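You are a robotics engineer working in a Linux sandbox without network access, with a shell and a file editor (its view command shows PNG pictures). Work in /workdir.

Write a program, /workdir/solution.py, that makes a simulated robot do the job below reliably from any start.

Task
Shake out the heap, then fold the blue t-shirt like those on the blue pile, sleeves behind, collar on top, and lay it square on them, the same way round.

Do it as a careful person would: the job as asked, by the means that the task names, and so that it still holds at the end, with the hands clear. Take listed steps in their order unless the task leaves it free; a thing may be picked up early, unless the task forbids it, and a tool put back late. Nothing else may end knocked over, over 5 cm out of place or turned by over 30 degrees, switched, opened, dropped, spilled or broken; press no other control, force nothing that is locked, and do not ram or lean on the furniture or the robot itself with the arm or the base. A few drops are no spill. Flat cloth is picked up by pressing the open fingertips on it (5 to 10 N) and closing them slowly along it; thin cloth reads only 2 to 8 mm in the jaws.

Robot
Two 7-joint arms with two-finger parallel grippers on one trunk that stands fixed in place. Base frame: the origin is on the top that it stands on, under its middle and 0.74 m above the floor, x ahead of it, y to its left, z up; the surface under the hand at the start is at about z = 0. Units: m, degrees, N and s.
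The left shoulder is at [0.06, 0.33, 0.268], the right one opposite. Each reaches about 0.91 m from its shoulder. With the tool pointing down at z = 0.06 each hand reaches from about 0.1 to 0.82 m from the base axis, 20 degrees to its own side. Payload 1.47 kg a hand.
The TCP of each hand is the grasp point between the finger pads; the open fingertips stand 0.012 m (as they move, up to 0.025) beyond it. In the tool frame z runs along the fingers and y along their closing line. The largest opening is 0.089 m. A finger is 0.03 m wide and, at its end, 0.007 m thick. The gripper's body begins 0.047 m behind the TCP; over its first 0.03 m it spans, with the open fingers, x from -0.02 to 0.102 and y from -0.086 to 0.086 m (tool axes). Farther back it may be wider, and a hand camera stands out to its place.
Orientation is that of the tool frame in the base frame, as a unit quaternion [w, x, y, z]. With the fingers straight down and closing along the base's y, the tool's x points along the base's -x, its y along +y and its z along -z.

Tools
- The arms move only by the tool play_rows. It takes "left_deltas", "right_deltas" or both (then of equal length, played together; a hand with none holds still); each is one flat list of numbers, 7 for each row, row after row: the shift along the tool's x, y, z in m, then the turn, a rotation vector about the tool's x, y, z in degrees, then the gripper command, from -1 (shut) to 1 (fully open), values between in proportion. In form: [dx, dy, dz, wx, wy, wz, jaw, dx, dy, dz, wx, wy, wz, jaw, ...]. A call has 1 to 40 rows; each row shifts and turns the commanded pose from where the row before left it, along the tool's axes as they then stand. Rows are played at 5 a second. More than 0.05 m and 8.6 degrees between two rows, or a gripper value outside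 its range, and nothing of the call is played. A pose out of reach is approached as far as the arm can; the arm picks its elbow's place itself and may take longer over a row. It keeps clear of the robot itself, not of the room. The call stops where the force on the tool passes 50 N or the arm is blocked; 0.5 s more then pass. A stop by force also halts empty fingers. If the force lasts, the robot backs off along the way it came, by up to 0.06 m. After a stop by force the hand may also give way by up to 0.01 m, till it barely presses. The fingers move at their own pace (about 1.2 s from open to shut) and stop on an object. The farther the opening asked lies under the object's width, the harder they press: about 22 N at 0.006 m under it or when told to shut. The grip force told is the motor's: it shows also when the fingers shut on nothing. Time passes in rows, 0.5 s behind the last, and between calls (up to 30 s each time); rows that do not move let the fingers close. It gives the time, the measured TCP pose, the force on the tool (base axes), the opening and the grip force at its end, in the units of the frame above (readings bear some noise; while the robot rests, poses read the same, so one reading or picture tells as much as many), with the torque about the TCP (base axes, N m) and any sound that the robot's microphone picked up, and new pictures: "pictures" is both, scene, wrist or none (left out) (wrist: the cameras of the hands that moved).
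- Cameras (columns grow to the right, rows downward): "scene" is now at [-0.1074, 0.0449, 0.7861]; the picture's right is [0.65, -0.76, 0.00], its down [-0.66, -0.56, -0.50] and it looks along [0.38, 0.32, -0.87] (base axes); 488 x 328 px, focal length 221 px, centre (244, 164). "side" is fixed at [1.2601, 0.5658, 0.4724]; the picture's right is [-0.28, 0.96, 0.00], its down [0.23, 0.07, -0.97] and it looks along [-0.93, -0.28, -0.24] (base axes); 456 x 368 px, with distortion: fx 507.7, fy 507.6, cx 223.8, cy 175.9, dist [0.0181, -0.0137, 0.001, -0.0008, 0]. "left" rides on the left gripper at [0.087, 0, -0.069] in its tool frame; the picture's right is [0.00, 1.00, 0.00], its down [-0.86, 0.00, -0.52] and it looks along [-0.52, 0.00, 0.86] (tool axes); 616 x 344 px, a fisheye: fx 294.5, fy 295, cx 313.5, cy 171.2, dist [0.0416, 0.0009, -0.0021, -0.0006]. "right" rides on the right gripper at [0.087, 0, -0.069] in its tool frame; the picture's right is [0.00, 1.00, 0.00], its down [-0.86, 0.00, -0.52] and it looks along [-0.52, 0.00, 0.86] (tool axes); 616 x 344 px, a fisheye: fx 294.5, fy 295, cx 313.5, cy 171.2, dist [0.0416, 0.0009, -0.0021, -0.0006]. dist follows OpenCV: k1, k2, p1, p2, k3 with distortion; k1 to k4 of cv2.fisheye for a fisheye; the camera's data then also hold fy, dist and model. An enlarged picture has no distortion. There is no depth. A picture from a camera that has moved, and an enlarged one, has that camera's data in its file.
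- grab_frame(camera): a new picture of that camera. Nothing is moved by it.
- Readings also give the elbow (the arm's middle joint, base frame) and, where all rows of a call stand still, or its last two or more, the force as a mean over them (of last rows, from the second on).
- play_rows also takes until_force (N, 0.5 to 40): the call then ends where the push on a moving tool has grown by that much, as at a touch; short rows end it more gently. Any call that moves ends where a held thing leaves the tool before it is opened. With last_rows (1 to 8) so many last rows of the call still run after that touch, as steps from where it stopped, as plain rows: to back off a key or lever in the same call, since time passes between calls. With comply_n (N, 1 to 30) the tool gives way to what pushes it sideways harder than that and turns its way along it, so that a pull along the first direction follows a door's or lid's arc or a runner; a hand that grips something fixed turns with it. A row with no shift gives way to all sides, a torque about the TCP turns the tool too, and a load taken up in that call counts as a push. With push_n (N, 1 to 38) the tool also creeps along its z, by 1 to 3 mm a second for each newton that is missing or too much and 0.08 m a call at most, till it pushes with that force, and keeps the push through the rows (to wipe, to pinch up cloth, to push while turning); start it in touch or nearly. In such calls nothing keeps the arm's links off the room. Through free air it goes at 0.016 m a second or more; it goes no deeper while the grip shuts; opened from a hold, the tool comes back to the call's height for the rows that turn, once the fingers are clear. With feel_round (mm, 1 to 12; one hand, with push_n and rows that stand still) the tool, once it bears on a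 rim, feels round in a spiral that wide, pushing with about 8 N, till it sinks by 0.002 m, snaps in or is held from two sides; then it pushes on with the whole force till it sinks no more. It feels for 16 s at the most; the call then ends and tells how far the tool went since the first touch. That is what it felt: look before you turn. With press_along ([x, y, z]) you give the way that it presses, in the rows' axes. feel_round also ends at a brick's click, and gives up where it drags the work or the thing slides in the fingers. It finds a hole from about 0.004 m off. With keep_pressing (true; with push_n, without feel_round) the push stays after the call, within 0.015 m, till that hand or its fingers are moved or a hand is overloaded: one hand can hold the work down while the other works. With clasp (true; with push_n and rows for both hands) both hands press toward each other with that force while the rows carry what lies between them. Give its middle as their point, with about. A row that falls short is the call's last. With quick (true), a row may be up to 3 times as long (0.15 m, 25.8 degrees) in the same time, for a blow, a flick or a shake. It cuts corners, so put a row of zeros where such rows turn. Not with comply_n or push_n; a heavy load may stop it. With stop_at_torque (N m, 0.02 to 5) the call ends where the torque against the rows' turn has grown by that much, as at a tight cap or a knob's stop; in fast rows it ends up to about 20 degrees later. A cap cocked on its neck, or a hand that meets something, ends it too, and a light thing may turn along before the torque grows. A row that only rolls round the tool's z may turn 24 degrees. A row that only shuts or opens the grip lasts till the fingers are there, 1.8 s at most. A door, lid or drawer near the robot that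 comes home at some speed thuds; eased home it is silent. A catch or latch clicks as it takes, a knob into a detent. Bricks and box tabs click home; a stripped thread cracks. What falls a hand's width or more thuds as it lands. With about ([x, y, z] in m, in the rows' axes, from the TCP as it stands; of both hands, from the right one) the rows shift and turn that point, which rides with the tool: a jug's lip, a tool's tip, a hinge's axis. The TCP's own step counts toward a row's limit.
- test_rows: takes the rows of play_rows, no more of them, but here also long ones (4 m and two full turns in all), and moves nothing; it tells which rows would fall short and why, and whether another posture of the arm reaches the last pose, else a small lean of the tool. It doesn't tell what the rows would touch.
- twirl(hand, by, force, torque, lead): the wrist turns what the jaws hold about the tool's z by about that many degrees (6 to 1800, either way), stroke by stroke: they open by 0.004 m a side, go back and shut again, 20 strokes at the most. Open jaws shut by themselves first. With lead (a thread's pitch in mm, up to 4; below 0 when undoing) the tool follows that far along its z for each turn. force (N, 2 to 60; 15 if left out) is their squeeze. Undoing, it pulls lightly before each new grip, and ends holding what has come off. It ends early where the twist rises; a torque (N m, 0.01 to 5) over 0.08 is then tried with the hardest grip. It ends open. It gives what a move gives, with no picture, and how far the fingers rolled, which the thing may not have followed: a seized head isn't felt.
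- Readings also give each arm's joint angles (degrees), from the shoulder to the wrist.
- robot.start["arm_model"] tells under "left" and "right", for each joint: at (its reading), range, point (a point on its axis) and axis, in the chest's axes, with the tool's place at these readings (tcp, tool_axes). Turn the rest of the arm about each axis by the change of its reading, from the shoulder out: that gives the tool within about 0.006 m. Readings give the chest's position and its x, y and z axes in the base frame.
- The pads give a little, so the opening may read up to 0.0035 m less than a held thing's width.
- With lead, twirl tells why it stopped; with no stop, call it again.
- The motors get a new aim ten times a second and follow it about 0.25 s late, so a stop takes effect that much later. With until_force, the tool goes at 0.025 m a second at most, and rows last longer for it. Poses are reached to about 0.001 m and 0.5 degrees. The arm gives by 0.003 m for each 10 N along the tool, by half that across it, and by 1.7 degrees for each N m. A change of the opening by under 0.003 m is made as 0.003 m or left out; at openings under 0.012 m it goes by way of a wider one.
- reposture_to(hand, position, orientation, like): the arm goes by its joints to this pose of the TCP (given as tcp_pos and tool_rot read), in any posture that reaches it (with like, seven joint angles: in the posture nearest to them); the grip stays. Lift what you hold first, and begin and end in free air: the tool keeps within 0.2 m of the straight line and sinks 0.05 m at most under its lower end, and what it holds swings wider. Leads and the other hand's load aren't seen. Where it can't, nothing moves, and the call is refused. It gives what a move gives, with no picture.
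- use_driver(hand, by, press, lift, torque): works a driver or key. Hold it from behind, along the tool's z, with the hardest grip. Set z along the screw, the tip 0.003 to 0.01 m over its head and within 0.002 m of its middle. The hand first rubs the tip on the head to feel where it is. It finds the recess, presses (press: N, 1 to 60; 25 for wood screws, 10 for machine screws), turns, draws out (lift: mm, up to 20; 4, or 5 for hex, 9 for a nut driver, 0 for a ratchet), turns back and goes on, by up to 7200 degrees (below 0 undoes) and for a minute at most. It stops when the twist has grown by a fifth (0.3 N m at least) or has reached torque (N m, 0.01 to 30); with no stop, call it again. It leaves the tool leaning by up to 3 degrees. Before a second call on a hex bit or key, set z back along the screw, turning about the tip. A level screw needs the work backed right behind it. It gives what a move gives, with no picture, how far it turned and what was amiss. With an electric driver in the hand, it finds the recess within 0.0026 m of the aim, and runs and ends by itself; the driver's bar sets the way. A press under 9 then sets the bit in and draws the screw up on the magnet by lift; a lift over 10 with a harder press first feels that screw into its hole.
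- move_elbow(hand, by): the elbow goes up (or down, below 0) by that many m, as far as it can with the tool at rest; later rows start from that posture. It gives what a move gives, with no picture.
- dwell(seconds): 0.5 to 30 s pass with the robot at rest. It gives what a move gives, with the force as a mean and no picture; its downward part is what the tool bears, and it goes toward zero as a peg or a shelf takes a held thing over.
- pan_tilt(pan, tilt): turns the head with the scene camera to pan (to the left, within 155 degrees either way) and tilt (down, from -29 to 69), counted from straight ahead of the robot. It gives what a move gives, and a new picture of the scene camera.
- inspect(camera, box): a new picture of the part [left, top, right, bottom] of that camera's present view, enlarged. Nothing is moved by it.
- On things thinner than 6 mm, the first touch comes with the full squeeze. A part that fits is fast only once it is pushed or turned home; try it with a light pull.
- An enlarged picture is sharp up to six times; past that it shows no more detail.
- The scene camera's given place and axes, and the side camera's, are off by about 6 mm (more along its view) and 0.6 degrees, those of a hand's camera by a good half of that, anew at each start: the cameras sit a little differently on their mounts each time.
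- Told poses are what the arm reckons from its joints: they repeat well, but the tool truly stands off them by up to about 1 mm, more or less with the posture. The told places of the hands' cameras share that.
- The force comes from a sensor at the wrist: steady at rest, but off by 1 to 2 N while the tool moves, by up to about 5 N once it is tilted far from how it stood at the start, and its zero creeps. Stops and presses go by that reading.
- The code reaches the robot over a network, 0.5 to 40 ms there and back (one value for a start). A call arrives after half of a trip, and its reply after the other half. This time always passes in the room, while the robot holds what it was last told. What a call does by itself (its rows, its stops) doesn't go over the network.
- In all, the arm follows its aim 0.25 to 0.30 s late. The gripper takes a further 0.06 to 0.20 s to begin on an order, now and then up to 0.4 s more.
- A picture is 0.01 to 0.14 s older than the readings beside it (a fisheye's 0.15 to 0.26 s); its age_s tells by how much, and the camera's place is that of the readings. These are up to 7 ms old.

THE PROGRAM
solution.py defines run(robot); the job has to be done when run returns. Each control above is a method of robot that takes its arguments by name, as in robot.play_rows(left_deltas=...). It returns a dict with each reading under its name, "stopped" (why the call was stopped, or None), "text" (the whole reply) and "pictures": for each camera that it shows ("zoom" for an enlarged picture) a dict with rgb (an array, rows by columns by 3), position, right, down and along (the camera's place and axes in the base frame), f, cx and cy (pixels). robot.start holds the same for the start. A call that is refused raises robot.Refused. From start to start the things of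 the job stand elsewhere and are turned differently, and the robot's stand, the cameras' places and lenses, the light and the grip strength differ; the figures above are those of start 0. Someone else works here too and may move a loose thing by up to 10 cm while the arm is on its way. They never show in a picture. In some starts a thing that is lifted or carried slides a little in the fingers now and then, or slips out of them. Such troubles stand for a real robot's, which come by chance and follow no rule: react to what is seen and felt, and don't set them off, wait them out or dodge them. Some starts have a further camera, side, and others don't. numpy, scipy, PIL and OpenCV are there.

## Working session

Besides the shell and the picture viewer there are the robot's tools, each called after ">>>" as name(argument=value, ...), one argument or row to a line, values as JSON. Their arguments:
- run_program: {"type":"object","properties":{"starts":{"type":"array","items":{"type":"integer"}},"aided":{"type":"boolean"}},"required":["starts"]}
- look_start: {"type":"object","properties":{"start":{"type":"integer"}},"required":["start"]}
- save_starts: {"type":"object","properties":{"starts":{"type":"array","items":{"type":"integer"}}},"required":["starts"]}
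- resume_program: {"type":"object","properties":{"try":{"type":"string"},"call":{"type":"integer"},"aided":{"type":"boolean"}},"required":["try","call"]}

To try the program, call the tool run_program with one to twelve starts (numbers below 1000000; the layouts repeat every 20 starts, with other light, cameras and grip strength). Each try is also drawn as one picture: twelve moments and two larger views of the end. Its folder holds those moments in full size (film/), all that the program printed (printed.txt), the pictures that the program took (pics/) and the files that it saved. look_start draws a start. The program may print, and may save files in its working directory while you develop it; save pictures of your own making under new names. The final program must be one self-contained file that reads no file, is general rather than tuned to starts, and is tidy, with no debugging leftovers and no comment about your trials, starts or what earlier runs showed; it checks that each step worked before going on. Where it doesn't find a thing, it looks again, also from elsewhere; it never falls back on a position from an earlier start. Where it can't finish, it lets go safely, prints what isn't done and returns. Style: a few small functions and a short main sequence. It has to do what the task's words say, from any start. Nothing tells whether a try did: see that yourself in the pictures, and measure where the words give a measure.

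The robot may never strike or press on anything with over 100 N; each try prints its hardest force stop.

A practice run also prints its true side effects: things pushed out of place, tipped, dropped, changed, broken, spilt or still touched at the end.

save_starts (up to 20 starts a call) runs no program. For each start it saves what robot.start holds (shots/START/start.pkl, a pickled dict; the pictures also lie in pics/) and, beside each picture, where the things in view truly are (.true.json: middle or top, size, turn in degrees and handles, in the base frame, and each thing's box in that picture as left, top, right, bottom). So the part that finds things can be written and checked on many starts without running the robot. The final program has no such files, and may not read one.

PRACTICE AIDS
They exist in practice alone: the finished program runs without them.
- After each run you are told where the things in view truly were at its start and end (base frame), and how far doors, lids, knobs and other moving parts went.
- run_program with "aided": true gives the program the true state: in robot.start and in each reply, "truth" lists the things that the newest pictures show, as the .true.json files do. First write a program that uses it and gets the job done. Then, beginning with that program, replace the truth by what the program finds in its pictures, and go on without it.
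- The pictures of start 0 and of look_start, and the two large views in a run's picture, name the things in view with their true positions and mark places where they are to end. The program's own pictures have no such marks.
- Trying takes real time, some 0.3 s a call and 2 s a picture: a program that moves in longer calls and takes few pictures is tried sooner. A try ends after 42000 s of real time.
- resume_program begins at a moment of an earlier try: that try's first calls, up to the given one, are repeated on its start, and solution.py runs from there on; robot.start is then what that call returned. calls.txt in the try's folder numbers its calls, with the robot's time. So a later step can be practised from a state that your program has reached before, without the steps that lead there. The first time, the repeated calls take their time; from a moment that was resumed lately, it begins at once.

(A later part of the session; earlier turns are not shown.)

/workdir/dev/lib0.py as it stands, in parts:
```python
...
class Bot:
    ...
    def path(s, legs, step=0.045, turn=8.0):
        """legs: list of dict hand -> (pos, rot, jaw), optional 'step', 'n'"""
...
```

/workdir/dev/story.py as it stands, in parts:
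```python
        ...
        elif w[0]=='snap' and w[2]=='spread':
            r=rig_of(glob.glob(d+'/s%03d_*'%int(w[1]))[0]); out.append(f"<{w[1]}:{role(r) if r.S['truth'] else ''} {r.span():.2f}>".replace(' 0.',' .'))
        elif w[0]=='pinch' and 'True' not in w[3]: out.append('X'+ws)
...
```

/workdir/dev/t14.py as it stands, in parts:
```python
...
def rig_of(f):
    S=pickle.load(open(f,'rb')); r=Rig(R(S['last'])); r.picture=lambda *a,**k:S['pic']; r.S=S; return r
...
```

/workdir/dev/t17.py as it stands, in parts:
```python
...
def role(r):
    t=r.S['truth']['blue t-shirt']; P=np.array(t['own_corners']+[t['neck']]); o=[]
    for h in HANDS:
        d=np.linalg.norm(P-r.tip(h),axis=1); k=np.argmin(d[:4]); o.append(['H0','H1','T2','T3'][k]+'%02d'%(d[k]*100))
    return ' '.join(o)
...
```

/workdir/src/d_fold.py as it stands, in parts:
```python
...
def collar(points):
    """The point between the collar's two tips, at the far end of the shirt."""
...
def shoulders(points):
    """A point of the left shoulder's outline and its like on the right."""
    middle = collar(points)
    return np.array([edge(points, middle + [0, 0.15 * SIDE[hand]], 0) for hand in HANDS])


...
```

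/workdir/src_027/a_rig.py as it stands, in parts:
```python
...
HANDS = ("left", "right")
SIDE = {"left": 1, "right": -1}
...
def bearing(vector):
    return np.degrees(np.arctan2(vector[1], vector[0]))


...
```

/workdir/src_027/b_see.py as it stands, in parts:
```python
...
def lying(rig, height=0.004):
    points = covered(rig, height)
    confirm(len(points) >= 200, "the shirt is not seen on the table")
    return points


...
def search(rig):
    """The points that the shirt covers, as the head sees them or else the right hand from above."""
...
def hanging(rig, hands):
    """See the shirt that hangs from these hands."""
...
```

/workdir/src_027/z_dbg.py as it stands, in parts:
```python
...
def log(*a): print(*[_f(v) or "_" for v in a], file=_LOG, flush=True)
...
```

View /workdir/v/m.png

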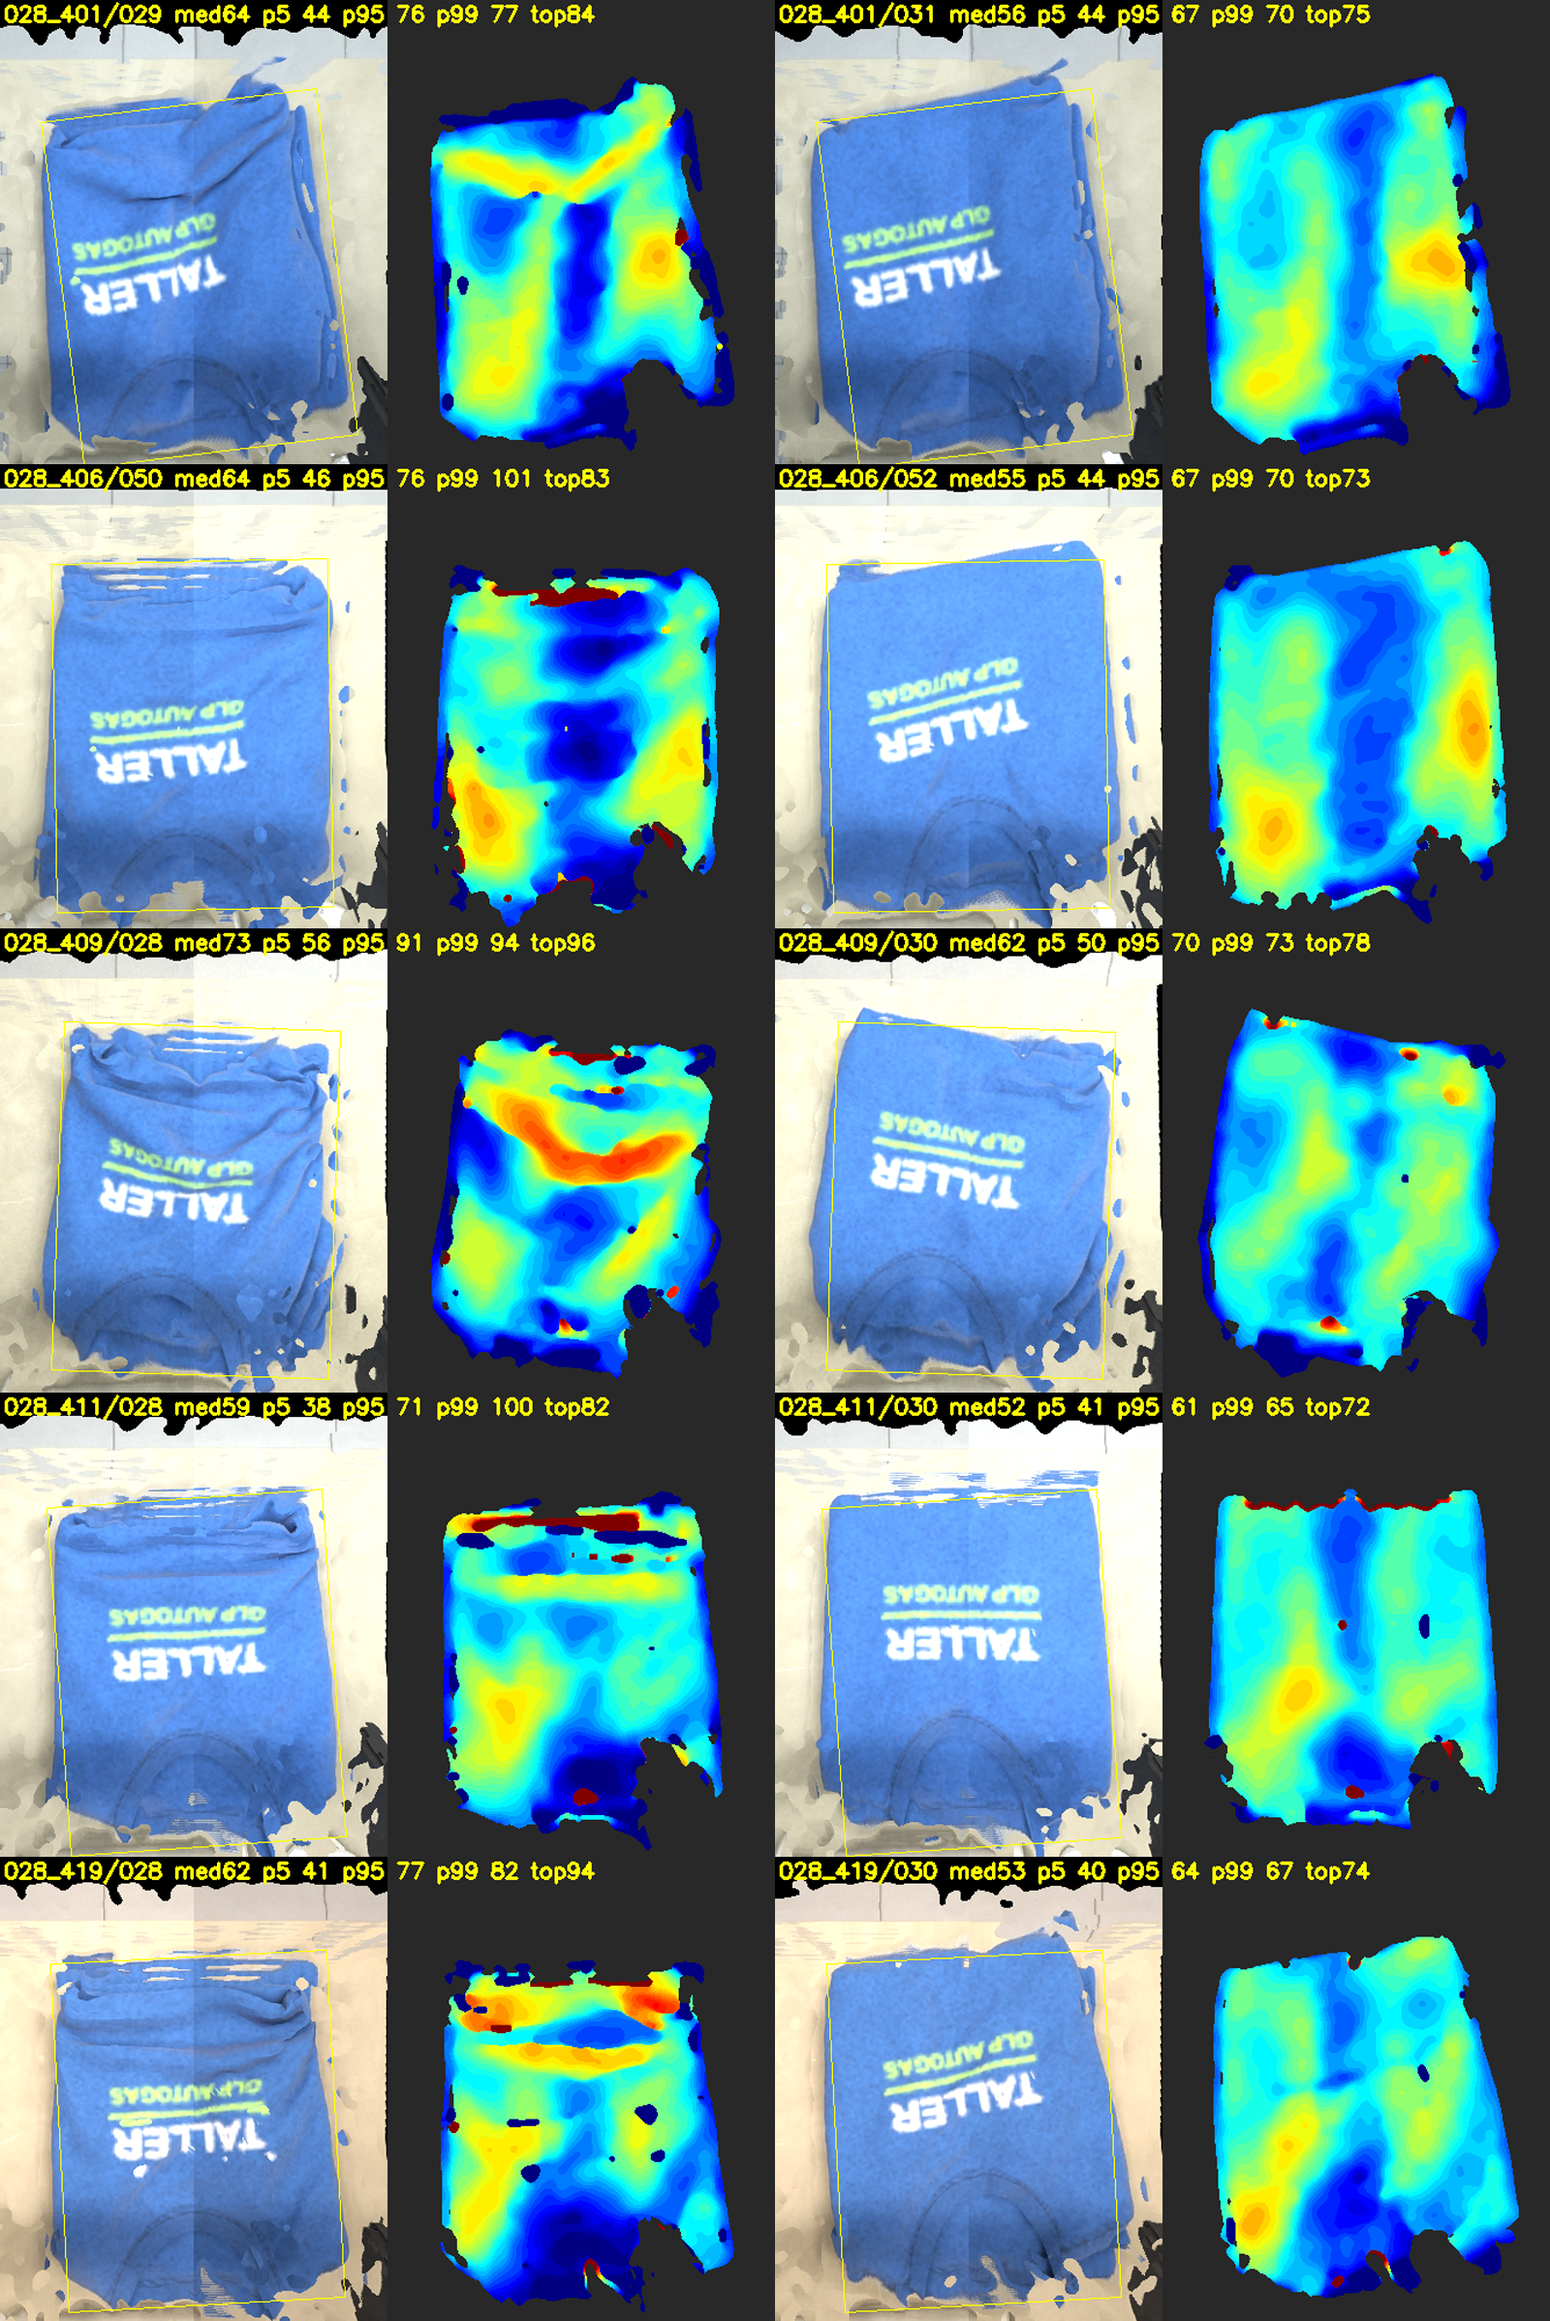

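```bash
cd /workdir; for r in 401 406 409 411 419; do echo $r; grep -E "^(trail|halve|ends_of|fold_sides|breadth|take_packet|lay_on_pile|hangs_folded|lies_well|GRIPS|firm_up)" runs/028_start$r/log.txt | tail -19| cut -c1-230; done; python dev/orth.py 4 470 runs/028_start401/s01[5689]_* runs/028_start401/s020* runs/028_start406/s02[25]_* runs/028_start406/s03[69]_* runs/028_start406/s04[01]_*  runs/028_start419/s017*
```

```text
401
trail t=120.3 w=0.004,0.004 ->None span=0.641 depth=0.523 heights=[0.351,0.356] rest=(0.240,0.050) beyond=0.668 _=0
trail t=158.3 w=0.0029,0.004 ->None span=0.401 depth=0.677 heights=[0.456,0.41] rest=(0.220,0.300) beyond=0.668 _=3
halve t=169.1 w=0.0451,0.0449 ->None depth=0.677 more=0.035 fold=[0.224,0.007] span=0.422 yaw=-9.834
ends_of t=169.1 w=0.0451,0.0449 ->([0.212,-0.037],[0.579,-0.059]) inside=[0.254,-0.031] fold=[0.212,-0.037]
fold_sides t=213.3 w=0.0396,0.04 ->None fold=[0.212,-0.037] top=[0.579,-0.059] middle=[0.395,-0.048] shift=[0.0,0.003]
ends_of t=216.3 w=0.0888,0.04 ->([0.2,-0.04],[0.566,-0.062]) inside=[0.242,-0.04] fold=[0.2,-0.04]
breadth t=216.3 w=0.0888,0.04 ->0.260 through=[0.383,-0.051]
GRIPS 0.0072 0.0076
firm_up t=224.7 w=0.0072,0.0076 ->None _=0
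take_packet t=224.7 w=0.0072,0.0076 ->([0.2,-0.04],[0.566,-0.062]) ends=([0.2,-0.04],[0.566,-0.062]) yaws=(82,120)
GRIPS 0.0072 0.0072
hangs_folded t=227.6 w=0.0072,0.0072 ->True length=0.366 top=0.012 bottom=-0.380
GRIPS 0.0072 0.0072
GRIPS 0.0067 0.0072
lay_on_pile t=244.7 w=0.0348,0.0352 ->None fold=[0.2,-0.04] top=[0.566,-0.062] skew=8.403 frame=[[0.984,-0.177],[0.177,0.984]] length=0.366 offsets=(0.095,-0.096)
lies_well t=319.5 w=0.0883,0.0352 ->False fold=0.011 left=0.017 right=-0.002 sticking_out=0.011 logo_off=[-0.003,0.048]
lies_well t=319.5 w=0.0883,0.0352 ->None
406
trail t=231.4 w=0.0039,0.0031 ->None span=0.398 depth=0.645 heights=[0.469,0.405] rest=(0.220,0.300) beyond=0.669 _=3
halve t=231.4 w=0.0039,0.0031 ->None depth=0.645 span=0.418 yaw=-13.134
trail t=307.3 w=0.0048,0.0036 ->None span=0.657 depth=0.477 heights=[0.375,0.344] rest=(0.240,0.050) beyond=0.669 _=2
trail t=342.5 w=0.0031,0.0036 ->None span=0.393 depth=0.657 heights=[0.467,0.405] rest=(0.220,0.300) beyond=0.669 _=3
halve t=353.0 w=0.0451,0.0448 ->None depth=0.657 more=0.027 fold=[0.221,0.026] span=0.413 yaw=-11.677
ends_of t=353.0 w=0.0451,0.0448 ->([0.21,-0.022],[0.571,-0.043]) inside=[0.252,-0.014] fold=[0.21,-0.022]
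fold_sides t=393.5 w=0.0392,0.04 ->None fold=[0.21,-0.022] top=[0.571,-0.043] middle=[0.39,-0.033] shift=[0.0,0.012]
ends_of t=397.8 w=0.0888,0.04 ->([0.2,-0.016],[0.561,-0.055]) inside=[0.24,-0.017] fold=[0.2,-0.016]
breadth t=397.8 w=0.0888,0.04 ->0.262 through=[0.381,-0.035]
GRIPS 0.0064 0.0067
firm_up t=406.6 w=0.0064,0.0067 ->None _=0
take_packet t=406.6 w=0.0064,0.0067 ->([0.2,-0.016],[0.561,-0.055]) ends=([0.2,-0.016],[0.561,-0.055]) yaws=(82,120)
GRIPS 0.0064 0.0064
hangs_folded t=409.6 w=0.0064,0.0064 ->True length=0.361 top=0.013 bottom=-0.371
GRIPS 0.0064 0.0064
GRIPS 0.0064 0.0064
lay_on_pile t=427.4 w=0.0353,0.0344 ->None fold=[0.2,-0.016] top=[0.561,-0.055] skew=6.553 frame=[[0.998,-0.055],[0.055,0.998]] length=0.361 offsets=(0.099,-0.103)
lies_well t=499.4 w=0.0888,0.0344 ->False fold=0.025 left=0.008 right=0.010 sticking_out=0.021 logo_off=[0.002,0.025]
lies_well t=499.4 w=0.0888,0.0344 ->None
409
trail t=139.6 w=0.0043,0.0048 ->None span=0.640 depth=0.506 heights=[0.329,0.342] rest=(0.240,0.050) beyond=0.669 _=0
trail t=167.6 w=0.0031,0.0041 ->None span=0.384 depth=0.695 heights=0.416 rest=(0.220,0.300) beyond=0.669 _=0
halve t=176.8 w=0.0449,0.0444 ->None depth=0.695 more=0.037 fold=[0.188,-0.009] span=0.404 yaw=-1.909
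ends_of t=176.8 w=0.0449,0.0444 ->([0.184,-0.017],[0.551,-0.018]) inside=[0.224,-0.01] fold=[0.184,-0.017]
fold_sides t=222.8 w=0.0391,0.0401 ->None fold=[0.184,-0.017] top=[0.551,-0.018] middle=[0.368,-0.017] shift=[0.0,-0.014]
ends_of t=225.9 w=0.0888,0.0401 ->([0.182,-0.019],[0.542,-0.022]) inside=[0.222,-0.024] fold=[0.182,-0.019]
breadth t=225.9 w=0.0888,0.0401 ->0.268 through=[0.362,-0.02]
GRIPS 0.0048 0.0031
GRIPS 0.0053 0.0041
firm_up t=257.7 w=0.0067,0.0065 ->None _=1 thin=(left,right)
take_packet t=257.7 w=0.0067,0.0065 ->([0.182,-0.019],[0.542,-0.022]) ends=([0.182,-0.019],[0.542,-0.022]) yaws=(82,120)
GRIPS 0.0065 0.0053
hangs_folded t=260.6 w=0.0065,0.0053 ->True length=0.360 top=-0.002 bottom=-0.334
GRIPS 0.0065 0.0053
GRIPS 0.0065 0.0055
lay_on_pile t=278.6 w=0.0353,0.0343 ->None fold=[0.182,-0.019] top=[0.542,-0.022] skew=0.621 frame=[[0.999,0.053],[-0.053,0.999]] length=0.360 offsets=(0.089,-0.090)
lies_well t=352.1 w=0.0888,0.0343 ->False fold=0.017 left=0.013 right=0.004 sticking_out=0.020 logo_off=[0.015,0.023]
lies_well t=352.1 w=0.0888,0.0343 ->None
411
trail t=142.8 w=0.004,0.004 ->None span=0.633 depth=0.517 heights=[0.336,0.358] rest=(0.240,0.050) beyond=0.669 _=0
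trail t=173.6 w=0.0027,0.0035 ->None span=0.397 depth=0.684 heights=0.412 rest=(0.220,0.300) beyond=0.669 _=0
halve t=184.5 w=0.0455,0.0452 ->None depth=0.684 more=0.052 fold=[0.206,-0.013] span=0.418 yaw=0.382
ends_of t=184.5 w=0.0455,0.0452 ->([0.206,-0.013],[0.563,-0.014]) inside=[0.246,-0.014] fold=[0.206,-0.013]
fold_sides t=228.4 w=0.0395,0.0395 ->None fold=[0.206,-0.013] top=[0.563,-0.014] middle=[0.385,-0.014] shift=[0.0,0.002]
ends_of t=232.0 w=0.0887,0.0395 ->([0.202,-0.008],[0.55,-0.018]) inside=[0.242,-0.009] fold=[0.202,-0.008]
breadth t=232.0 w=0.0887,0.0395 ->0.250 through=[0.376,-0.013]
GRIPS 0.0067 0.0073
firm_up t=241.0 w=0.0067,0.0073 ->None _=0
take_packet t=241.0 w=0.0067,0.0073 ->([0.202,-0.008],[0.55,-0.018]) ends=([0.202,-0.008],[0.55,-0.018]) yaws=(82,120)
GRIPS 0.0067 0.0067
hangs_folded t=244.0 w=0.0067,0.0067 ->True length=0.348 top=0.011 bottom=-0.329
GRIPS 0.0067 0.0067
GRIPS 0.0067 0.0067
lay_on_pile t=260.8 w=0.0348,0.0348 ->None fold=[0.202,-0.008] top=[0.55,-0.018] skew=0.782 frame=[[0.999,-0.051],[0.051,0.999]] length=0.348 offsets=(0.096,-0.094)
lies_well t=332.9 w=0.0887,0.0348 ->True fold=0.010 left=0.011 right=-0.001 sticking_out=0.008 logo_off=[0.019,0.008]
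lies_well t=332.9 w=0.0887,0.0348 ->None
419
trail t=137.6 w=0.004,0.004 ->None span=0.640 depth=0.504 heights=[0.334,0.334] rest=(0.240,0.050) beyond=0.667 _=0
trail t=162.8 w=0.0032,0.0032 ->None span=0.387 depth=0.660 heights=0.405 rest=(0.220,0.300) beyond=0.667 _=0
halve t=172.1 w=0.0448,0.0452 ->None depth=0.660 more=0.049 fold=[0.229,-0.016] span=0.407 yaw=-3.814
ends_of t=172.1 w=0.0448,0.0452 ->([0.23,-0.014],[0.586,-0.038]) inside=[0.27,-0.026] fold=[0.23,-0.014]
fold_sides t=210.5 w=0.04,0.0404 ->None fold=[0.23,-0.014] top=[0.586,-0.038] middle=[0.408,-0.026] shift=[0.0,-0.005]
ends_of t=212.9 w=0.0888,0.0404 ->([0.224,-0.017],[0.575,-0.036]) inside=[0.264,-0.025] fold=[0.224,-0.017]
breadth t=212.9 w=0.0888,0.0404 ->0.260 through=[0.399,-0.027]
GRIPS 0.0076 0.0088
firm_up t=220.9 w=0.0076,0.0088 ->None _=0
take_packet t=220.9 w=0.0076,0.0088 ->([0.224,-0.017],[0.575,-0.036]) ends=([0.224,-0.017],[0.575,-0.036]) yaws=(82,120)
GRIPS 0.0076 0.0088
hangs_folded t=223.8 w=0.0076,0.0088 ->False length=0.351 top=0.011 bottom=-0.265
GRIPS 0.0076 0.0084
GRIPS 0.0072 0.0084
lay_on_pile t=240.0 w=0.0352,0.0344 ->None fold=[0.224,-0.017] top=[0.575,-0.036] skew=0.282 frame=[[0.999,-0.032],[0.032,0.999]] length=0.351 offsets=(0.091,-0.091)
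lies_well t=312.3 w=0.0888,0.0344 ->False fold=0.023 left=0.004 right=0.018 sticking_out=0.015 logo_off=[0.023,0.007]
lies_well t=312.3 w=0.0888,0.0344 ->None
```

View /workdir/v/m.png

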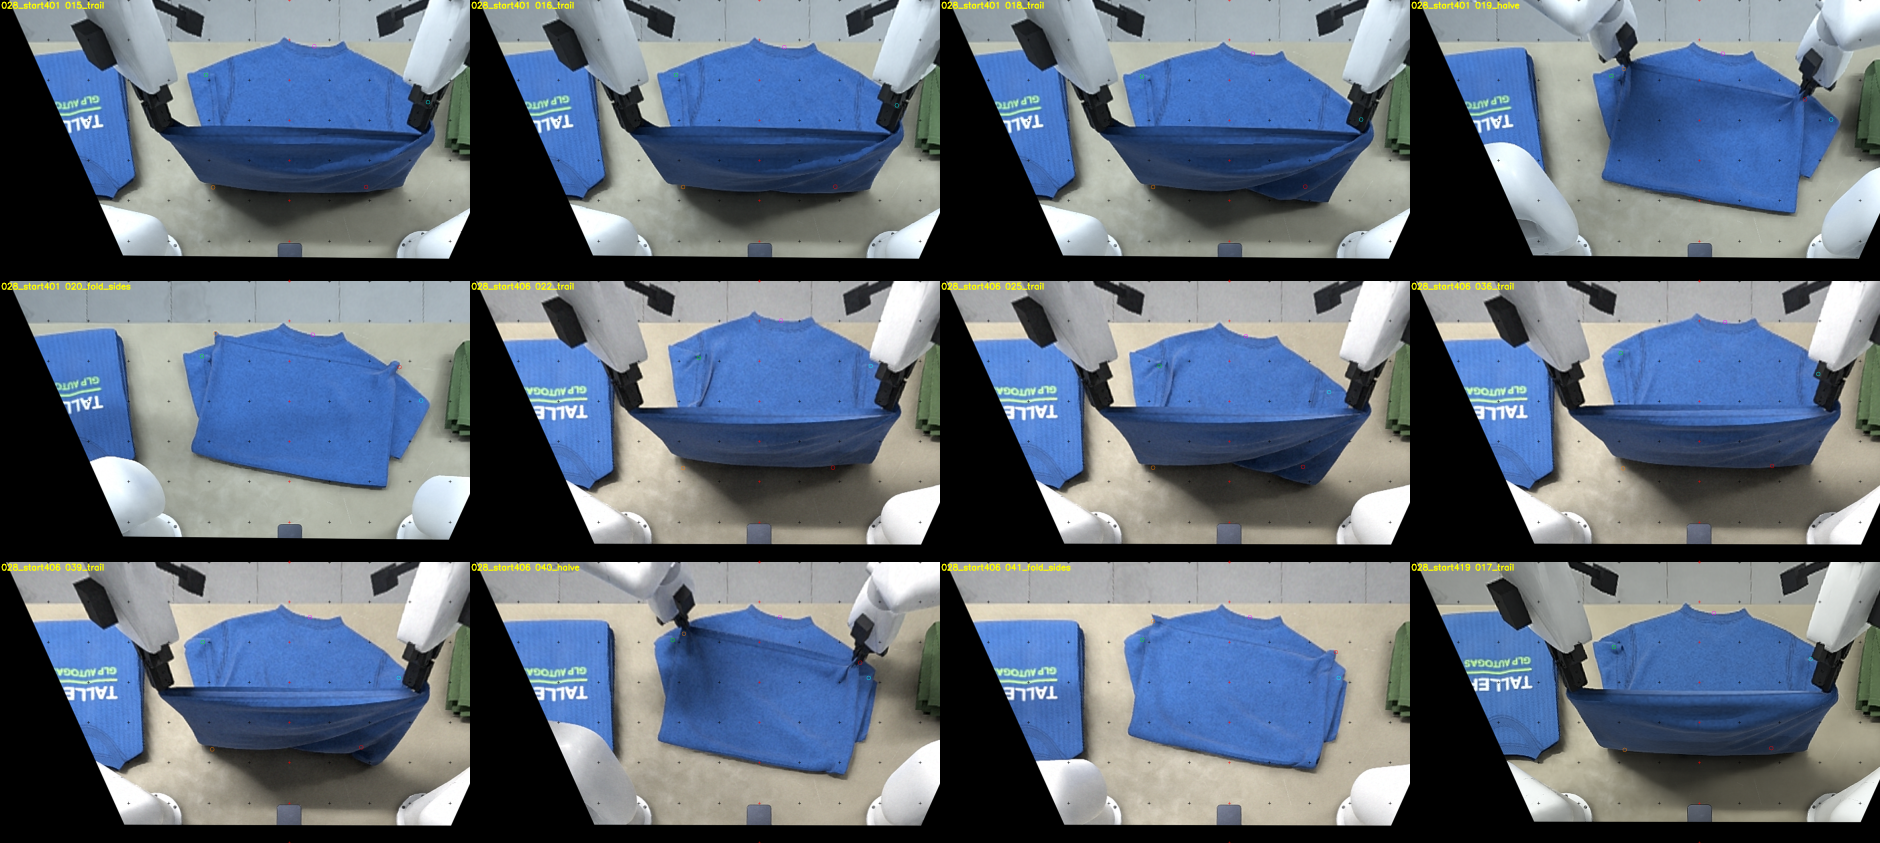

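```bash
cd /workdir; cat dev/t17.py | head -40; cat dev/t34.py; cat dev/t40.py
```

```text
import sys,glob,re
sys.path.insert(0,'/workdir/dev'); from t14 import *
pile=stack_in(rig_of('/workdir/runs/018_start0/s003_main.pkl').S['pic'],0.035)
def sil(r):
    picture, grip = r.picture(), np.mean([r.tip(h) for h in HANDS], axis=0)
    wall = np.insert(WALL, 0, grip[0], axis=-1); rays = wall - picture["position"]
    behind = wall - rays * (wall[..., 2:] - 0.03) / np.minimum(rays[..., 2:], -1e-6)
    on_pile = (behind[..., :2] > pile.points.min(0) - 0.03).all(-1) & (behind[..., 0] < 0.6)
    colours = sample(picture, wall); blue=is_blue(colours)
    shirt = cloth(blue & ~on_pile, np.linalg.norm(WALL - grip[1:] + [0, 0.2], axis=-1) < 0.15)
    return colours,blue,shirt,grip
def role(r):
    t=r.S['truth']['blue t-shirt']; P=np.array(t['own_corners']+[t['neck']]); o=[]
    for h in HANDS:
        d=np.linalg.norm(P-r.tip(h),axis=1); k=np.argmin(d[:4]); o.append(['H0','H1','T2','T3'][k]+'%02d'%(d[k]*100))
    return ' '.join(o)
if __name__=='__main__':
  for f in sorted(glob.glob('/workdir/runs/0[01][79]_*/*spread.pkl')+glob.glob('/workdir/runs/01[012]_*/*hemhold.pkl')):
    r=rig_of(f); colours,blue,shirt,grip=sil(r); P=WALL[shirt]-grip[1:]
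    low=farthest(P,[0,-1]); c={h:farthest(P,[0.6*SIDE[h],-1]) for h in HANDS}; hem=c['left']-c['right']; w=np.linalg.norm(hem)
    uv=(P-c['right'])@axes(bearing(hem)); band=(uv[:,1]>0)&(uv[:,1]<0.2); ins=band&(uv[:,0]>0)&(uv[:,0]<w)
    fill=ins.sum()*16e-6/(w*0.2+1e-9); out=(band&~ins).sum()*16e-6/(w*0.2+1e-9); below=(uv[:,1]<0).sum()*16e-6/(w+1e-9)
    row=P[abs(P[:,1]+0.2)<0.04,0]
    inner=ndimage.binary_erosion(shirt,iterations=3); red=colours[...,1].astype(float); base=np.median(red[shirt])
    holes=inner&~blue; lab,n=ndimage.label(holes)
    print(f[14:-4].replace('_start','_').replace('/s','/')[:11].ljust(11),role(r),'sp%.2f d%.2f ly%5.2f|w%.2f t%4.0f f%.2f o%.2f b%.3f|cy%6.3f r%6.3f|h%3d n%d l%3d'%(r.span(),-low[1],low[0],w,bearing(hem),fill,out,below,P[:,0].mean(),row.mean(),holes.sum(),n,(inner&is_lime(colours)).sum()))
"""replay the final check on saved pictures"""
import sys,glob; sys.path.insert(0,'/workdir/dev')
import t14; from t14 import *
for r in sys.argv[1:]:
    vs=sorted(glob.glob(r+'/s*view_stack.pkl'))
    if len(vs)<3: continue
    rig=rig_of(vs[-1]); rig.pile=stack_in(rig_of(vs[-2]).S['pic'],0.035)
    t14.view_stack=lambda rig,h:stack_in(rig.S['pic'],h); t14.park=lambda *a:None
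    print(r[-8:],t14.lies_well(rig),end='; ')
import sys,glob,re,pickle; sys.path.insert(0,'/workdir/dev')
from t14 import *
import t17
R=[]
for r in sys.argv[1:]:
    fs=sorted(glob.glob(r+'/s*.pkl')); A=[f for f in fs if 'lay_on' in f]
    if not A or 'view_stack' not in fs[-1]: continue
    i=fs.index(A[-1]); vs=[f for f in fs[:i] if 'view_stack' in f]
    pile=stack_in(rig_of(vs[-1]).S['pic'],0.035); now=stack_in(rig_of(fs[-1]).S['pic'],0.057)
    rig=rig_of(fs[i-1]); rig.pile=pile; P=lying(rig,0.01); fold,top=ends_of(P)
    sides={h:edge(P,fold+[0.04,0],90*SIDE[h]) for h in HANDS}; g={h:edge(P,s-[0,0.032*SIDE[h]],180)+[0.019,0] for h,s in sides.items()}
    yaw=bearing(g['left']-g['right'])-90; Q=(P-fold)@axes(yaw)
    mid=lambda Q,x:(edge(Q,np.array([x,0]),90)[1]+edge(Q,np.array([x,0]),-90)[1])/2
    pred=[mid(Q,x) for x in(0.04,0.16,0.27)]; tn=(np.array(rig.S['truth']['blue t-shirt']['neck'][:2])-fold)@axes(yaw)
    T=rig_of(fs[-1]).S['truth']; s,p=T['blue t-shirt'],T['folded blue t-shirt']; loc=lambda q:(np.array(q[:2])-p['centre'][:2])@axes(p['yaw']-90)
    C=np.array(sorted([loc(q).tolist() for q in s['corners']]))
    h=rig_of(A[-1]); h.pile=pile; h.table_edge=0.6; seen=hanging(h,HANDS); gm=(h.tip('left')+h.tip('right'))/2; hn=np.array(h.S['truth']['blue t-shirt']['neck'])-gm
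    hm=[np.mean([edge(seen.points,np.array([0,z]),a)[0] for a in(0,180)]) for z in(-0.05,-0.26)]
    row=[*pred,((top-fold)@axes(yaw))[1],tn[1],hm[1]-hm[0],hn[1],C[2:,1].mean(),loc(s['centre'])[1],C[:2,1].mean(),loc(s['neck'])[1],np.mean(seen.logo[:,1]),top[0]-fold[0],loc(s['neck'])[0]]; R.append(row)
    print(r[5:].replace('_start','/').ljust(8),('%4.0f'*3+' top%4.0f true%4.0f | hang%4.0f true%4.0f | pile'+'%4.0f'*4+' | logo %4.0f len %4.0f neck %4.0f')%tuple(1000*np.array(row)))
R=np.array(R); c=np.corrcoef(R.T); print('neck y vs',c[10,[2,3,4,5,6]].round(2),'shoulders',c[9,[2,3,4,5,6]].round(2),'x',c[13,[11,12]].round(2)); print((1000*R.mean(0)).round(),(1000*R.std(0)).round())
```

```bash
cd /workdir; cat dev/t14.py | head -30; cat > dev/t41.py <<'E'
"""per-picture history of the halve trail"""
import sys,glob,re; sys.path.insert(0,'/workdir/dev')
from t14 import *
import t17
for r in sys.argv[1:]:
    L=open(r+'/log.txt').read().split('\n'); seq=[]; sp=None
    for l in L:
        w=l.split()
        if w[:1]==['snap']:
            if w[2]=='trail': seq.append(int(w[1]))
            else:
                seq=[]
                if w[2]=='spread': sp=int(w[1])
        if w[:1]==['trail'] and 'rest=(0.220' in l:
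            out=[]
            h=rig_of(glob.glob(r+'/s%03d_*'%sp)[0]); h.pile=t17.pile; h.table_edge=0.6; seen=hanging(h,HANDS)
            s=np.cov(seen.logo.T); slant=bearing([s[0,0]-s[1,1],2*s[0,1]])/2
            for k in seq:
                rig=rig_of(glob.glob(r+'/s%03d_*'%k)[0]); rig.pile=t17.pile; P=lying(rig); S=shoulders(P)
                out.append('(%3.0f %3.0f y%3.0f a%3.0f)'%(S[0,0]*1000,S[1,0]*1000,collar(P)[1]*1000,bearing(S[0]-S[1])-90))
            print(r[5:].replace('_start','/').ljust(8),t17.role(h),'ly%3.0f sl%3.0f'%(np.median(seen.logo[:,0])*1000,slant),*out,re.search(r'heights=\S+',l)[0][8:])
E
python dev/t41.py runs/02[2-8]_*
```

```text
import sys,pickle,glob,numpy as np
sys.path.insert(0,'/workdir/dev')
exec(''.join(open(f'/workdir/src/{n}.py').read() for n in('a_rig','b_see','c_unfold','d_fold')))
class R:
    def __init__(s,last): s.start=last
def rig_of(f):
    S=pickle.load(open(f,'rb')); r=Rig(R(S['last'])); r.picture=lambda *a,**k:S['pic']; r.S=S; return r
r3=lambda v:np.round(v,3).tolist()
if __name__=='__main__':
  for d in sorted(glob.glob('/workdir/runs/018_*')):
    r=rig_of(d+'/s003_main.pkl'); t=r.S['truth']['folded blue t-shirt']; s=stack_in(r.S['pic'],0.035)
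    print(d[-7:],r3(s.centre-t['centre'][:2]),round(s.yaw-t['yaw']+90,1),r3([s.length,s.width]),r3((s.logo-s.centre)@axes(s.yaw)),round((s.way-s.yaw)%360,1),r3(far_edge(rig_of(d+'/s005_main.pkl').S['pic'])))
  for f in sorted(glob.glob('/workdir/runs/007_*/*spread.pkl')):
    r=rig_of(f); r.pile=s; r.table_edge=0.6; z=r.tip('left')[2]
    points,printed=hanging(r,HANDS); lowest=farthest(points,[0,-1]); corners={h:farthest(points,[0.6*SIDE[h],-1]) for h in HANDS}
    blue=is_blue(sample(r.S['pic'],np.insert(WALL,0,r.tip('left')[0],axis=-1))); m=np.zeros(blue.shape,bool); m[tuple(np.round((points-WALL[0,0])/0.004).astype(int).T)]=1
    span=(r.now['left_tcp_pos'][1]-r.now['right_tcp_pos'][1])/0.93
    print(f[18:-11],kind_of_hold(span,z-lowest[1],lowest,corners),r3([span,r.span(),z-lowest[1],lowest[0]]),r3(corners['left']-corners['right']),(m&~blue).sum())Traceback (most recent call last):
  File "/workdir/dev/t41.py", line 21, in <module>
    print(r[5:].replace('_start','/').ljust(8),t17.role(h),'ly%3.0f sl%3.0f'%(np.median(seen.logo[:,0])*1000,slant),*out,re.search(r'heights=\S+',l)[0][8:])
                                                                                                                         ~~~~~~~~~~~~~~~~~~~~~~~~~~~^^^
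TypeError: 'NoneType' object is not subscriptable
```

```bash
cd /workdir; sed -i "s/re.search(r'heights=\\\\S+',l)\[0\]\[8:\]/re.search(r'heights?=(\\\\S+)',l)[1]/" dev/t41.py; python dev/t41.py runs/02[2-8]_*
```

```text
024/0    H101 H001 ly -1 sl -1 (544 530 y-32 a -3) 0.405
024/1    H102 H002 ly 17 sl -8 (548 544 y -8 a -1) 0.401
024/17   H101 H002 ly  0 sl -3 (546 538 y-15 a -2) 0.407
024/2    H101 H001 ly 16 sl  3 (540 530 y -7 a -2) 0.404
024/3    H101 H002 ly  8 sl  0 (530 514 y-21 a -3) 0.406
024/4    H102 H002 ly -7 sl  4 (570 530 y-68 a -8) 0.402
024/6    H100 H002 ly 12 sl -1 (562 534 y-43 a -5) 0.405
024/7    H102 H001 ly 16 sl -1 (586 576 y-26 a -2) (588 574 y-27 a -3) (572 560 y-27 a -2) 0.445
024/9    H102 H002 ly -4 sl  2 (550 538 y-53 a -2) 0.402
025/208  H101 H002 ly 12 sl  1 (566 536 y-54 a -6) 0.402
025/210  H101 H002 ly 22 sl -4 (526 532 y  7 a  1) 0.408
025/212  H101 H002 ly -0 sl -1 (542 526 y-28 a -3) 0.407
025/213  H101 H002 ly  4 sl  6 (534 522 y-20 a -2) 0.416
025/214  H101 H002 ly  8 sl  2 (550 532 y-22 a -3) 0.401
025/215  H101 H002 ly -5 sl  1 (538 508 y-47 a -6) 0.409
025/218  H101 H002 ly  8 sl  4 (604 566 y-68 a -7) (602 564 y-70 a -7) (584 546 y-66 a -7) 0.445
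026/203  H102 H002 ly  9 sl -2 (538 518 y-35 a -4) 0.406
026/203  H102 H002 ly 17 sl -5 (552 536 y-16 a -3) 0.405
026/205  H101 H002 ly -4 sl  3 (542 530 y-30 a -2) 0.403
026/210  H102 H001 ly 24 sl -4 (544 568 y 41 a  5) 0.408
026/211  H102 H002 ly-16 sl  4 (536 530 y-58 a -1) 0.407
026/216  H102 H002 ly  8 sl -2 (564 566 y -1 a  0) 0.401
026/219  H101 H002 ly -3 sl  0 (572 536 y-44 a -7) 0.406
027/300  H101 H002 ly 12 sl -4 (556 546 y-19 a -2) 0.407
027/302  H102 H002 ly  8 sl  2 (546 538 y-23 a -2) 0.405
027/307  H101 H002 ly  7 sl -2 (576 574 y -7 a -0) (576 574 y -7 a -0) (574 570 y -6 a -1) (560 558 y -4 a -0) [0.453,0.448]
027/308  H102 H001 ly  8 sl -0 (532 534 y -2 a  0) 0.406
027/313  H102 H001 ly 16 sl -2 (536 524 y-26 a -2) 0.409
028/401  H101 H001 ly -5 sl  3 (576 548 y-61 a -5) (574 542 y-60 a -6) (572 524 y-61 a -9) (568 516 y-55 a-10) [0.456,0.41]
028/403  H101 H002 ly-16 sl  6 (554 530 y-53 a -5) 0.401
028/406  H102 H002 ly  2 sl  6 (592 560 y-57 a -6) (590 542 y-58 a -9) (578 516 y-51 a-12) (570 500 y-45 a-13) [0.469,0.405]
028/406  H101 H002 ly 11 sl -3 (590 554 y-67 a -7) (586 540 y-63 a -9) (576 520 y-55 a-11) (566 504 y-46 a-12) [0.467,0.405]
028/409  H101 H001 ly 12 sl  1 (516 506 y-21 a -2) 0.416
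028/411  H101 H002 ly  8 sl -1 (524 524 y-12 a  0) 0.412
028/419  H101 H002 ly -8 sl  3 (560 540 y-40 a -4) 0.405
```

```bash
cd /workdir; cat > dev/t42.py <<'E'
"""per-picture history of the corners trail"""
import sys,glob,re; sys.path.insert(0,'/workdir/dev')
from t14 import *
import t17
for r in sys.argv[1:]:
    L=open(r+'/log.txt').read().split('\n'); seq=[]
    for l in L:
        w=l.split()
        if w[:1]==['snap']:
            if w[2]=='trail': seq.append(int(w[1]))
            else: seq=[]
        if w[:1]==['trail'] and 'rest=(0.240' in l and len(seq)>1:
            out=[]
            for k in seq:
                rig=rig_of(glob.glob(r+'/s%03d_*'%k)[0]); rig.pile=t17.pile; P=lying(rig)
                out.append('(%3.0f %3.0f)'%tuple(1000*P[SIDE[h]*P[:,1]>0,0].max(initial=0) for h in HANDS))
            print(r[5:].replace('_start','/').ljust(8),*out,re.search(r'depth=(\S+)',l)[1],re.search(r'heights?=(\S+)',l)[1])
E
python dev/t42.py runs/02[2-8]_*; diff src_027/d_fold.py src/d_fold.py; grep -n "def smooth" -A14 src_025/d_fold.py src_026/d_fold.py | cut -c1-170
for r in runs/02[5-8]_*; do echo -n "$r "; grep -E "^lies_well.*fold=" $r/log.txt | cut -d' ' -f4- ; echo; done | grep -v '^$'
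```

```text
024/17   (608 604) (608 604) (562 572) 0.474 0.361
024/2    (580 594) (578 592) (564 572) 0.486 0.357
024/3    (602 600) (612 600) (556 560) 0.454 0.345
024/4    (604 600) (604 600) (612 604) (516 510) 0.463 0.382
024/9    (602 598) (602 600) (604 622) (506 510) 0.494 0.418
025/203  (588 610) (580 600) (552 572) 0.466 0.351
025/208  (602 602) (612 604) (548 550) 0.475 0.363
025/211  (590 596) (584 592) (570 578) 0.479 0.349
025/214  (580 590) (580 588) (570 580) 0.485 0.347
025/215  (594 606) (576 588) (558 568) 0.474 0.350
025/216  (620 618) (606 608) (590 576) (570 556) 0.562 0.476
025/218  (608 602) (610 602) (522 528) 0.484 0.375
025/219  (610 624) (594 618) (510 610) (486 604) (444 560) 0.422 0.386
026/219  (610 604) (606 588) (572 556) 0.462 [0.34,0.346]
027/302  (628 614) (606 620) (542 562) 0.580 [0.491,0.474]
027/307  (600 608) (588 598) (566 574) 0.424 [0.28,0.326]
027/308  (616 602) (614 604) (550 566) 0.463 [0.377,0.327]
028/406  (610 604) (596 602) (556 560) 0.477 [0.375,0.344]
101c101
<     """Take the folded shirt by its fold, through the flaps; tell its length and each hand's offset from its middle.
---
>     """Take the folded shirt by its fold, through the flaps, and tell where its ends lay.
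107,109c107,108
<         fold, top = ends_of(points)
<         confirm(abs(breadth(points, (fold + top) / 2) - rig.pile.width) < 0.028, "the folded shirt is not as wide as the pile")
<         packet.update(length=top[0] - fold[0], middle=fold[1])
---
>         ends[:] = fold, top = ends_of(points)
>         confirm(abs(breadth(points, (fold + top) / 2) + 0.01 - rig.pile.width) < 0.028, "the folded shirt is not as wide as the pile")
113c112
<     packet, yaws = {}, {"left": 82, "right": 120}
---
>     ends, yaws = [], {"left": 82, "right": 120}
115c114
<     return packet["length"], {hand: rig.tip(hand)[1] - packet["middle"] for hand in HANDS}
---
>     return ends
128c127,130
<     length, offsets = take_packet(rig)
---
>     fold, top = take_packet(rig)
>     length, offsets = top[0] - fold[0], {hand: rig.tip(hand)[1] - fold[1] for hand in HANDS}
>     skew = bearing(top - fold) + 90 - bearing(rig.tip("left") - rig.tip("right"))
>     frame = axes(pile.yaw + 0.7 * np.clip(skew, -5, 5) - 1)
134,135c136,138
<         trims = {"left": (0.003, 0.01), "right": (-0.008, -0.002)}
<         spots = {hand: centre + axes(pile.yaw) @ np.add([length / 2 - 0.043 - short, offsets[hand]], trims[hand]) for hand in HANDS}
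---
>         trims = {"left": (0.003, 0.004), "right": (-0.009, -0.008)}
>         place = centre + (length / 2 - 0.045) * heading(pile.yaw)
>         spots = {hand: place + frame @ np.add([-short, offsets[hand]], trims[hand]) for hand in HANDS}
163a167
>     strokes += [(end - 0.04, aside, 0.03, 0.06) for aside in (0.075, -0.075)]
src_025/d_fold.py:155:def smooth(rig):
src_025/d_fold.py-156-    """Stroke the wrinkles out over the fold, and pat the shirt down where the flaps lie under it."""
src_025/d_fold.py-157-    end = rig.pile.length / 2
src_025/d_fold.py-158-    strokes = [(end - 0.05, aside, 0.014, 0.03) for aside in (0.04, -0.04)]
src_025/d_fold.py-159-    strokes += [(end - 0.04, aside, 0.026, 0.025) for aside in (0.09, -0.09)]
src_025/d_fold.py-160-    strokes += [(ahead, aside, 0.018) for aside in (-0.085, 0.085) for ahead in np.linspace(end - 0.03, 0.07 - end, 6)]
src_025/d_fold.py-161-    rig.move(*[leg for each in strokes for leg in stroke(rig, *each)])
src_025/d_fold.py-162-
src_025/d_fold.py-163-
src_025/d_fold.py-164-def overhangs(stack, pile):
src_025/d_fold.py-165-    """How far the stack reaches beyond the pile, all along its fold and all along each of its sides."""
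src_025/d_fold.py-166-    points = (stack.points - pile.centre) @ axes(pile.yaw)
src_025/d_fold.py-167-    fold = [edge(points, [0, y], 0)[0] - pile.length / 2 for y in np.linspace(-0.11, 0.11, 23)]
src_025/d_fold.py-168-    return [fold, *([edge(points, [x, 0], 90 * side)[1] * side - pile.width / 2 for x in np.linspace(-0.1, 0.15, 26)] for side in (1, -1))]
src_025/d_fold.py-169-
--
src_026/d_fold.py:155:def smooth(rig):
src_026/d_fold.py-156-    """Stroke the wrinkles out over the fold, and pat the shirt down where the flaps lie under it."""
src_026/d_fold.py-157-    end = rig.pile.length / 2
src_026/d_fold.py-158-    strokes = [(end - 0.05, aside, 0.014, 0.03) for aside in (0.04, -0.04)]
src_026/d_fold.py-159-    strokes += [(end - 0.04, aside, 0.026, 0.025) for aside in (0.09, -0.09)]
src_026/d_fold.py-160-    for side in -1, 1:
src_026/d_fold.py-161-        strokes += [(ahead, 0.095 * side, 0.012) for ahead in np.linspace(end - 0.008, 0.06 - end, 8)]
src_026/d_fold.py-162-        strokes += [(ahead, 0.055 * side, 0.012) for ahead in np.linspace(0.1 - end, end - 0.015, 6)]
src_026/d_fold.py-163-    rig.move(*[leg for each in strokes for leg in stroke(rig, *each)])
src_026/d_fold.py-164-
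src_026/d_fold.py-165-
src_026/d_fold.py-166-def overhangs(stack, pile):
src_026/d_fold.py-167-    """How far the stack reaches beyond the pile, all along its fold and all along each of its sides."""
src_026/d_fold.py-168-    points = (stack.points - pile.centre) @ axes(pile.yaw)
src_026/d_fold.py-169-    fold = [edge(points, [0, y], 0)[0] - pile.length / 2 for y in np.linspace(-0.11, 0.11, 23)]
runs/025_start203 
runs/025_start205 
runs/025_start208 ->False fold=0.005 left=0.020 right=-0.003 sticking_out=0.011 logo_off=[-0.013,0.038]
runs/025_start210 
runs/025_start211 
runs/025_start212 ->True fold=0.014 left=0.009 right=-0.002 sticking_out=0.006 logo_off=[0.018,0.006]
runs/025_start213 ->False fold=-0.001 left=-0.001 right=0.012 sticking_out=0.010 logo_off=[-0.001,-0.013]
runs/025_start214 ->False fold=0.021 left=-0.003 right=0.007 sticking_out=0.005 logo_off=[0.015,-0.002]
runs/025_start215 ->True fold=0.000 left=0.004 right=0.014 sticking_out=0.015 logo_off=[-0.006,0.003]
runs/025_start216 
runs/025_start218 ->False fold=-0.003 left=0.011 right=0.017 sticking_out=0.005 logo_off=[-0.017,0.009]
runs/025_start219 
runs/026_start203 ->True fold=0.017 left=0.014 right=0.009 sticking_out=0.012 logo_off=[0.013,0.003]
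runs/026_start205 ->True fold=0.007 left=-0.004 right=0.002 sticking_out=0.007 logo_off=[0.012,-0.004]
runs/026_start210 ->True fold=-0.007 left=-0.005 right=0.019 sticking_out=0.004 logo_off=[-0.018,-0.005]
runs/026_start211 ->True fold=0.003 left=-0.000 right=0.015 sticking_out=0.008 logo_off=[0.001,-0.002]
runs/026_start216 ->True fold=-0.007 left=0.003 right=0.009 sticking_out=0.003 logo_off=[-0.009,-0.007]
runs/026_start219 ->True fold=0.001 left=-0.001 right=-0.003 sticking_out=0.006 logo_off=[-0.002,-0.002]
runs/027_start300 ->True fold=0.006 left=0.003 right=0.012 sticking_out=0.007 logo_off=[0.022,0.009]
runs/027_start302 ->True fold=-0.006 left=0.007 right=0.003 sticking_out=0.009 logo_off=[-0.017,-0.007]
runs/027_start307 ->True fold=-0.006 left=0.001 right=0.022 sticking_out=0.011 logo_off=[-0.01,-0.017]
runs/027_start308 ->True fold=0.014 left=-0.001 right=-0.005 sticking_out=0.005 logo_off=[0.014,0.007]
runs/027_start309 
runs/027_start313 ->True fold=0.021 left=0.016 right=-0.001 sticking_out=0.007 logo_off=[0.013,0.014]
runs/028_start401 ->False fold=0.011 left=0.017 right=-0.002 sticking_out=0.011 logo_off=[-0.003,0.048]
runs/028_start403 ->False fold=0.039 left=0.022 right=0.011 sticking_out=0.028 logo_off=[0.0,0.0]
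runs/028_start406 ->False fold=0.025 left=0.008 right=0.010 sticking_out=0.021 logo_off=[0.002,0.025]
runs/028_start409 ->False fold=0.017 left=0.013 right=0.004 sticking_out=0.020 logo_off=[0.015,0.023]
runs/028_start411 ->True fold=0.010 left=0.011 right=-0.001 sticking_out=0.008 logo_off=[0.019,0.008]
runs/028_start419 ->False fold=0.023 left=0.004 right=0.018 sticking_out=0.015 logo_off=[0.023,0.007]
```

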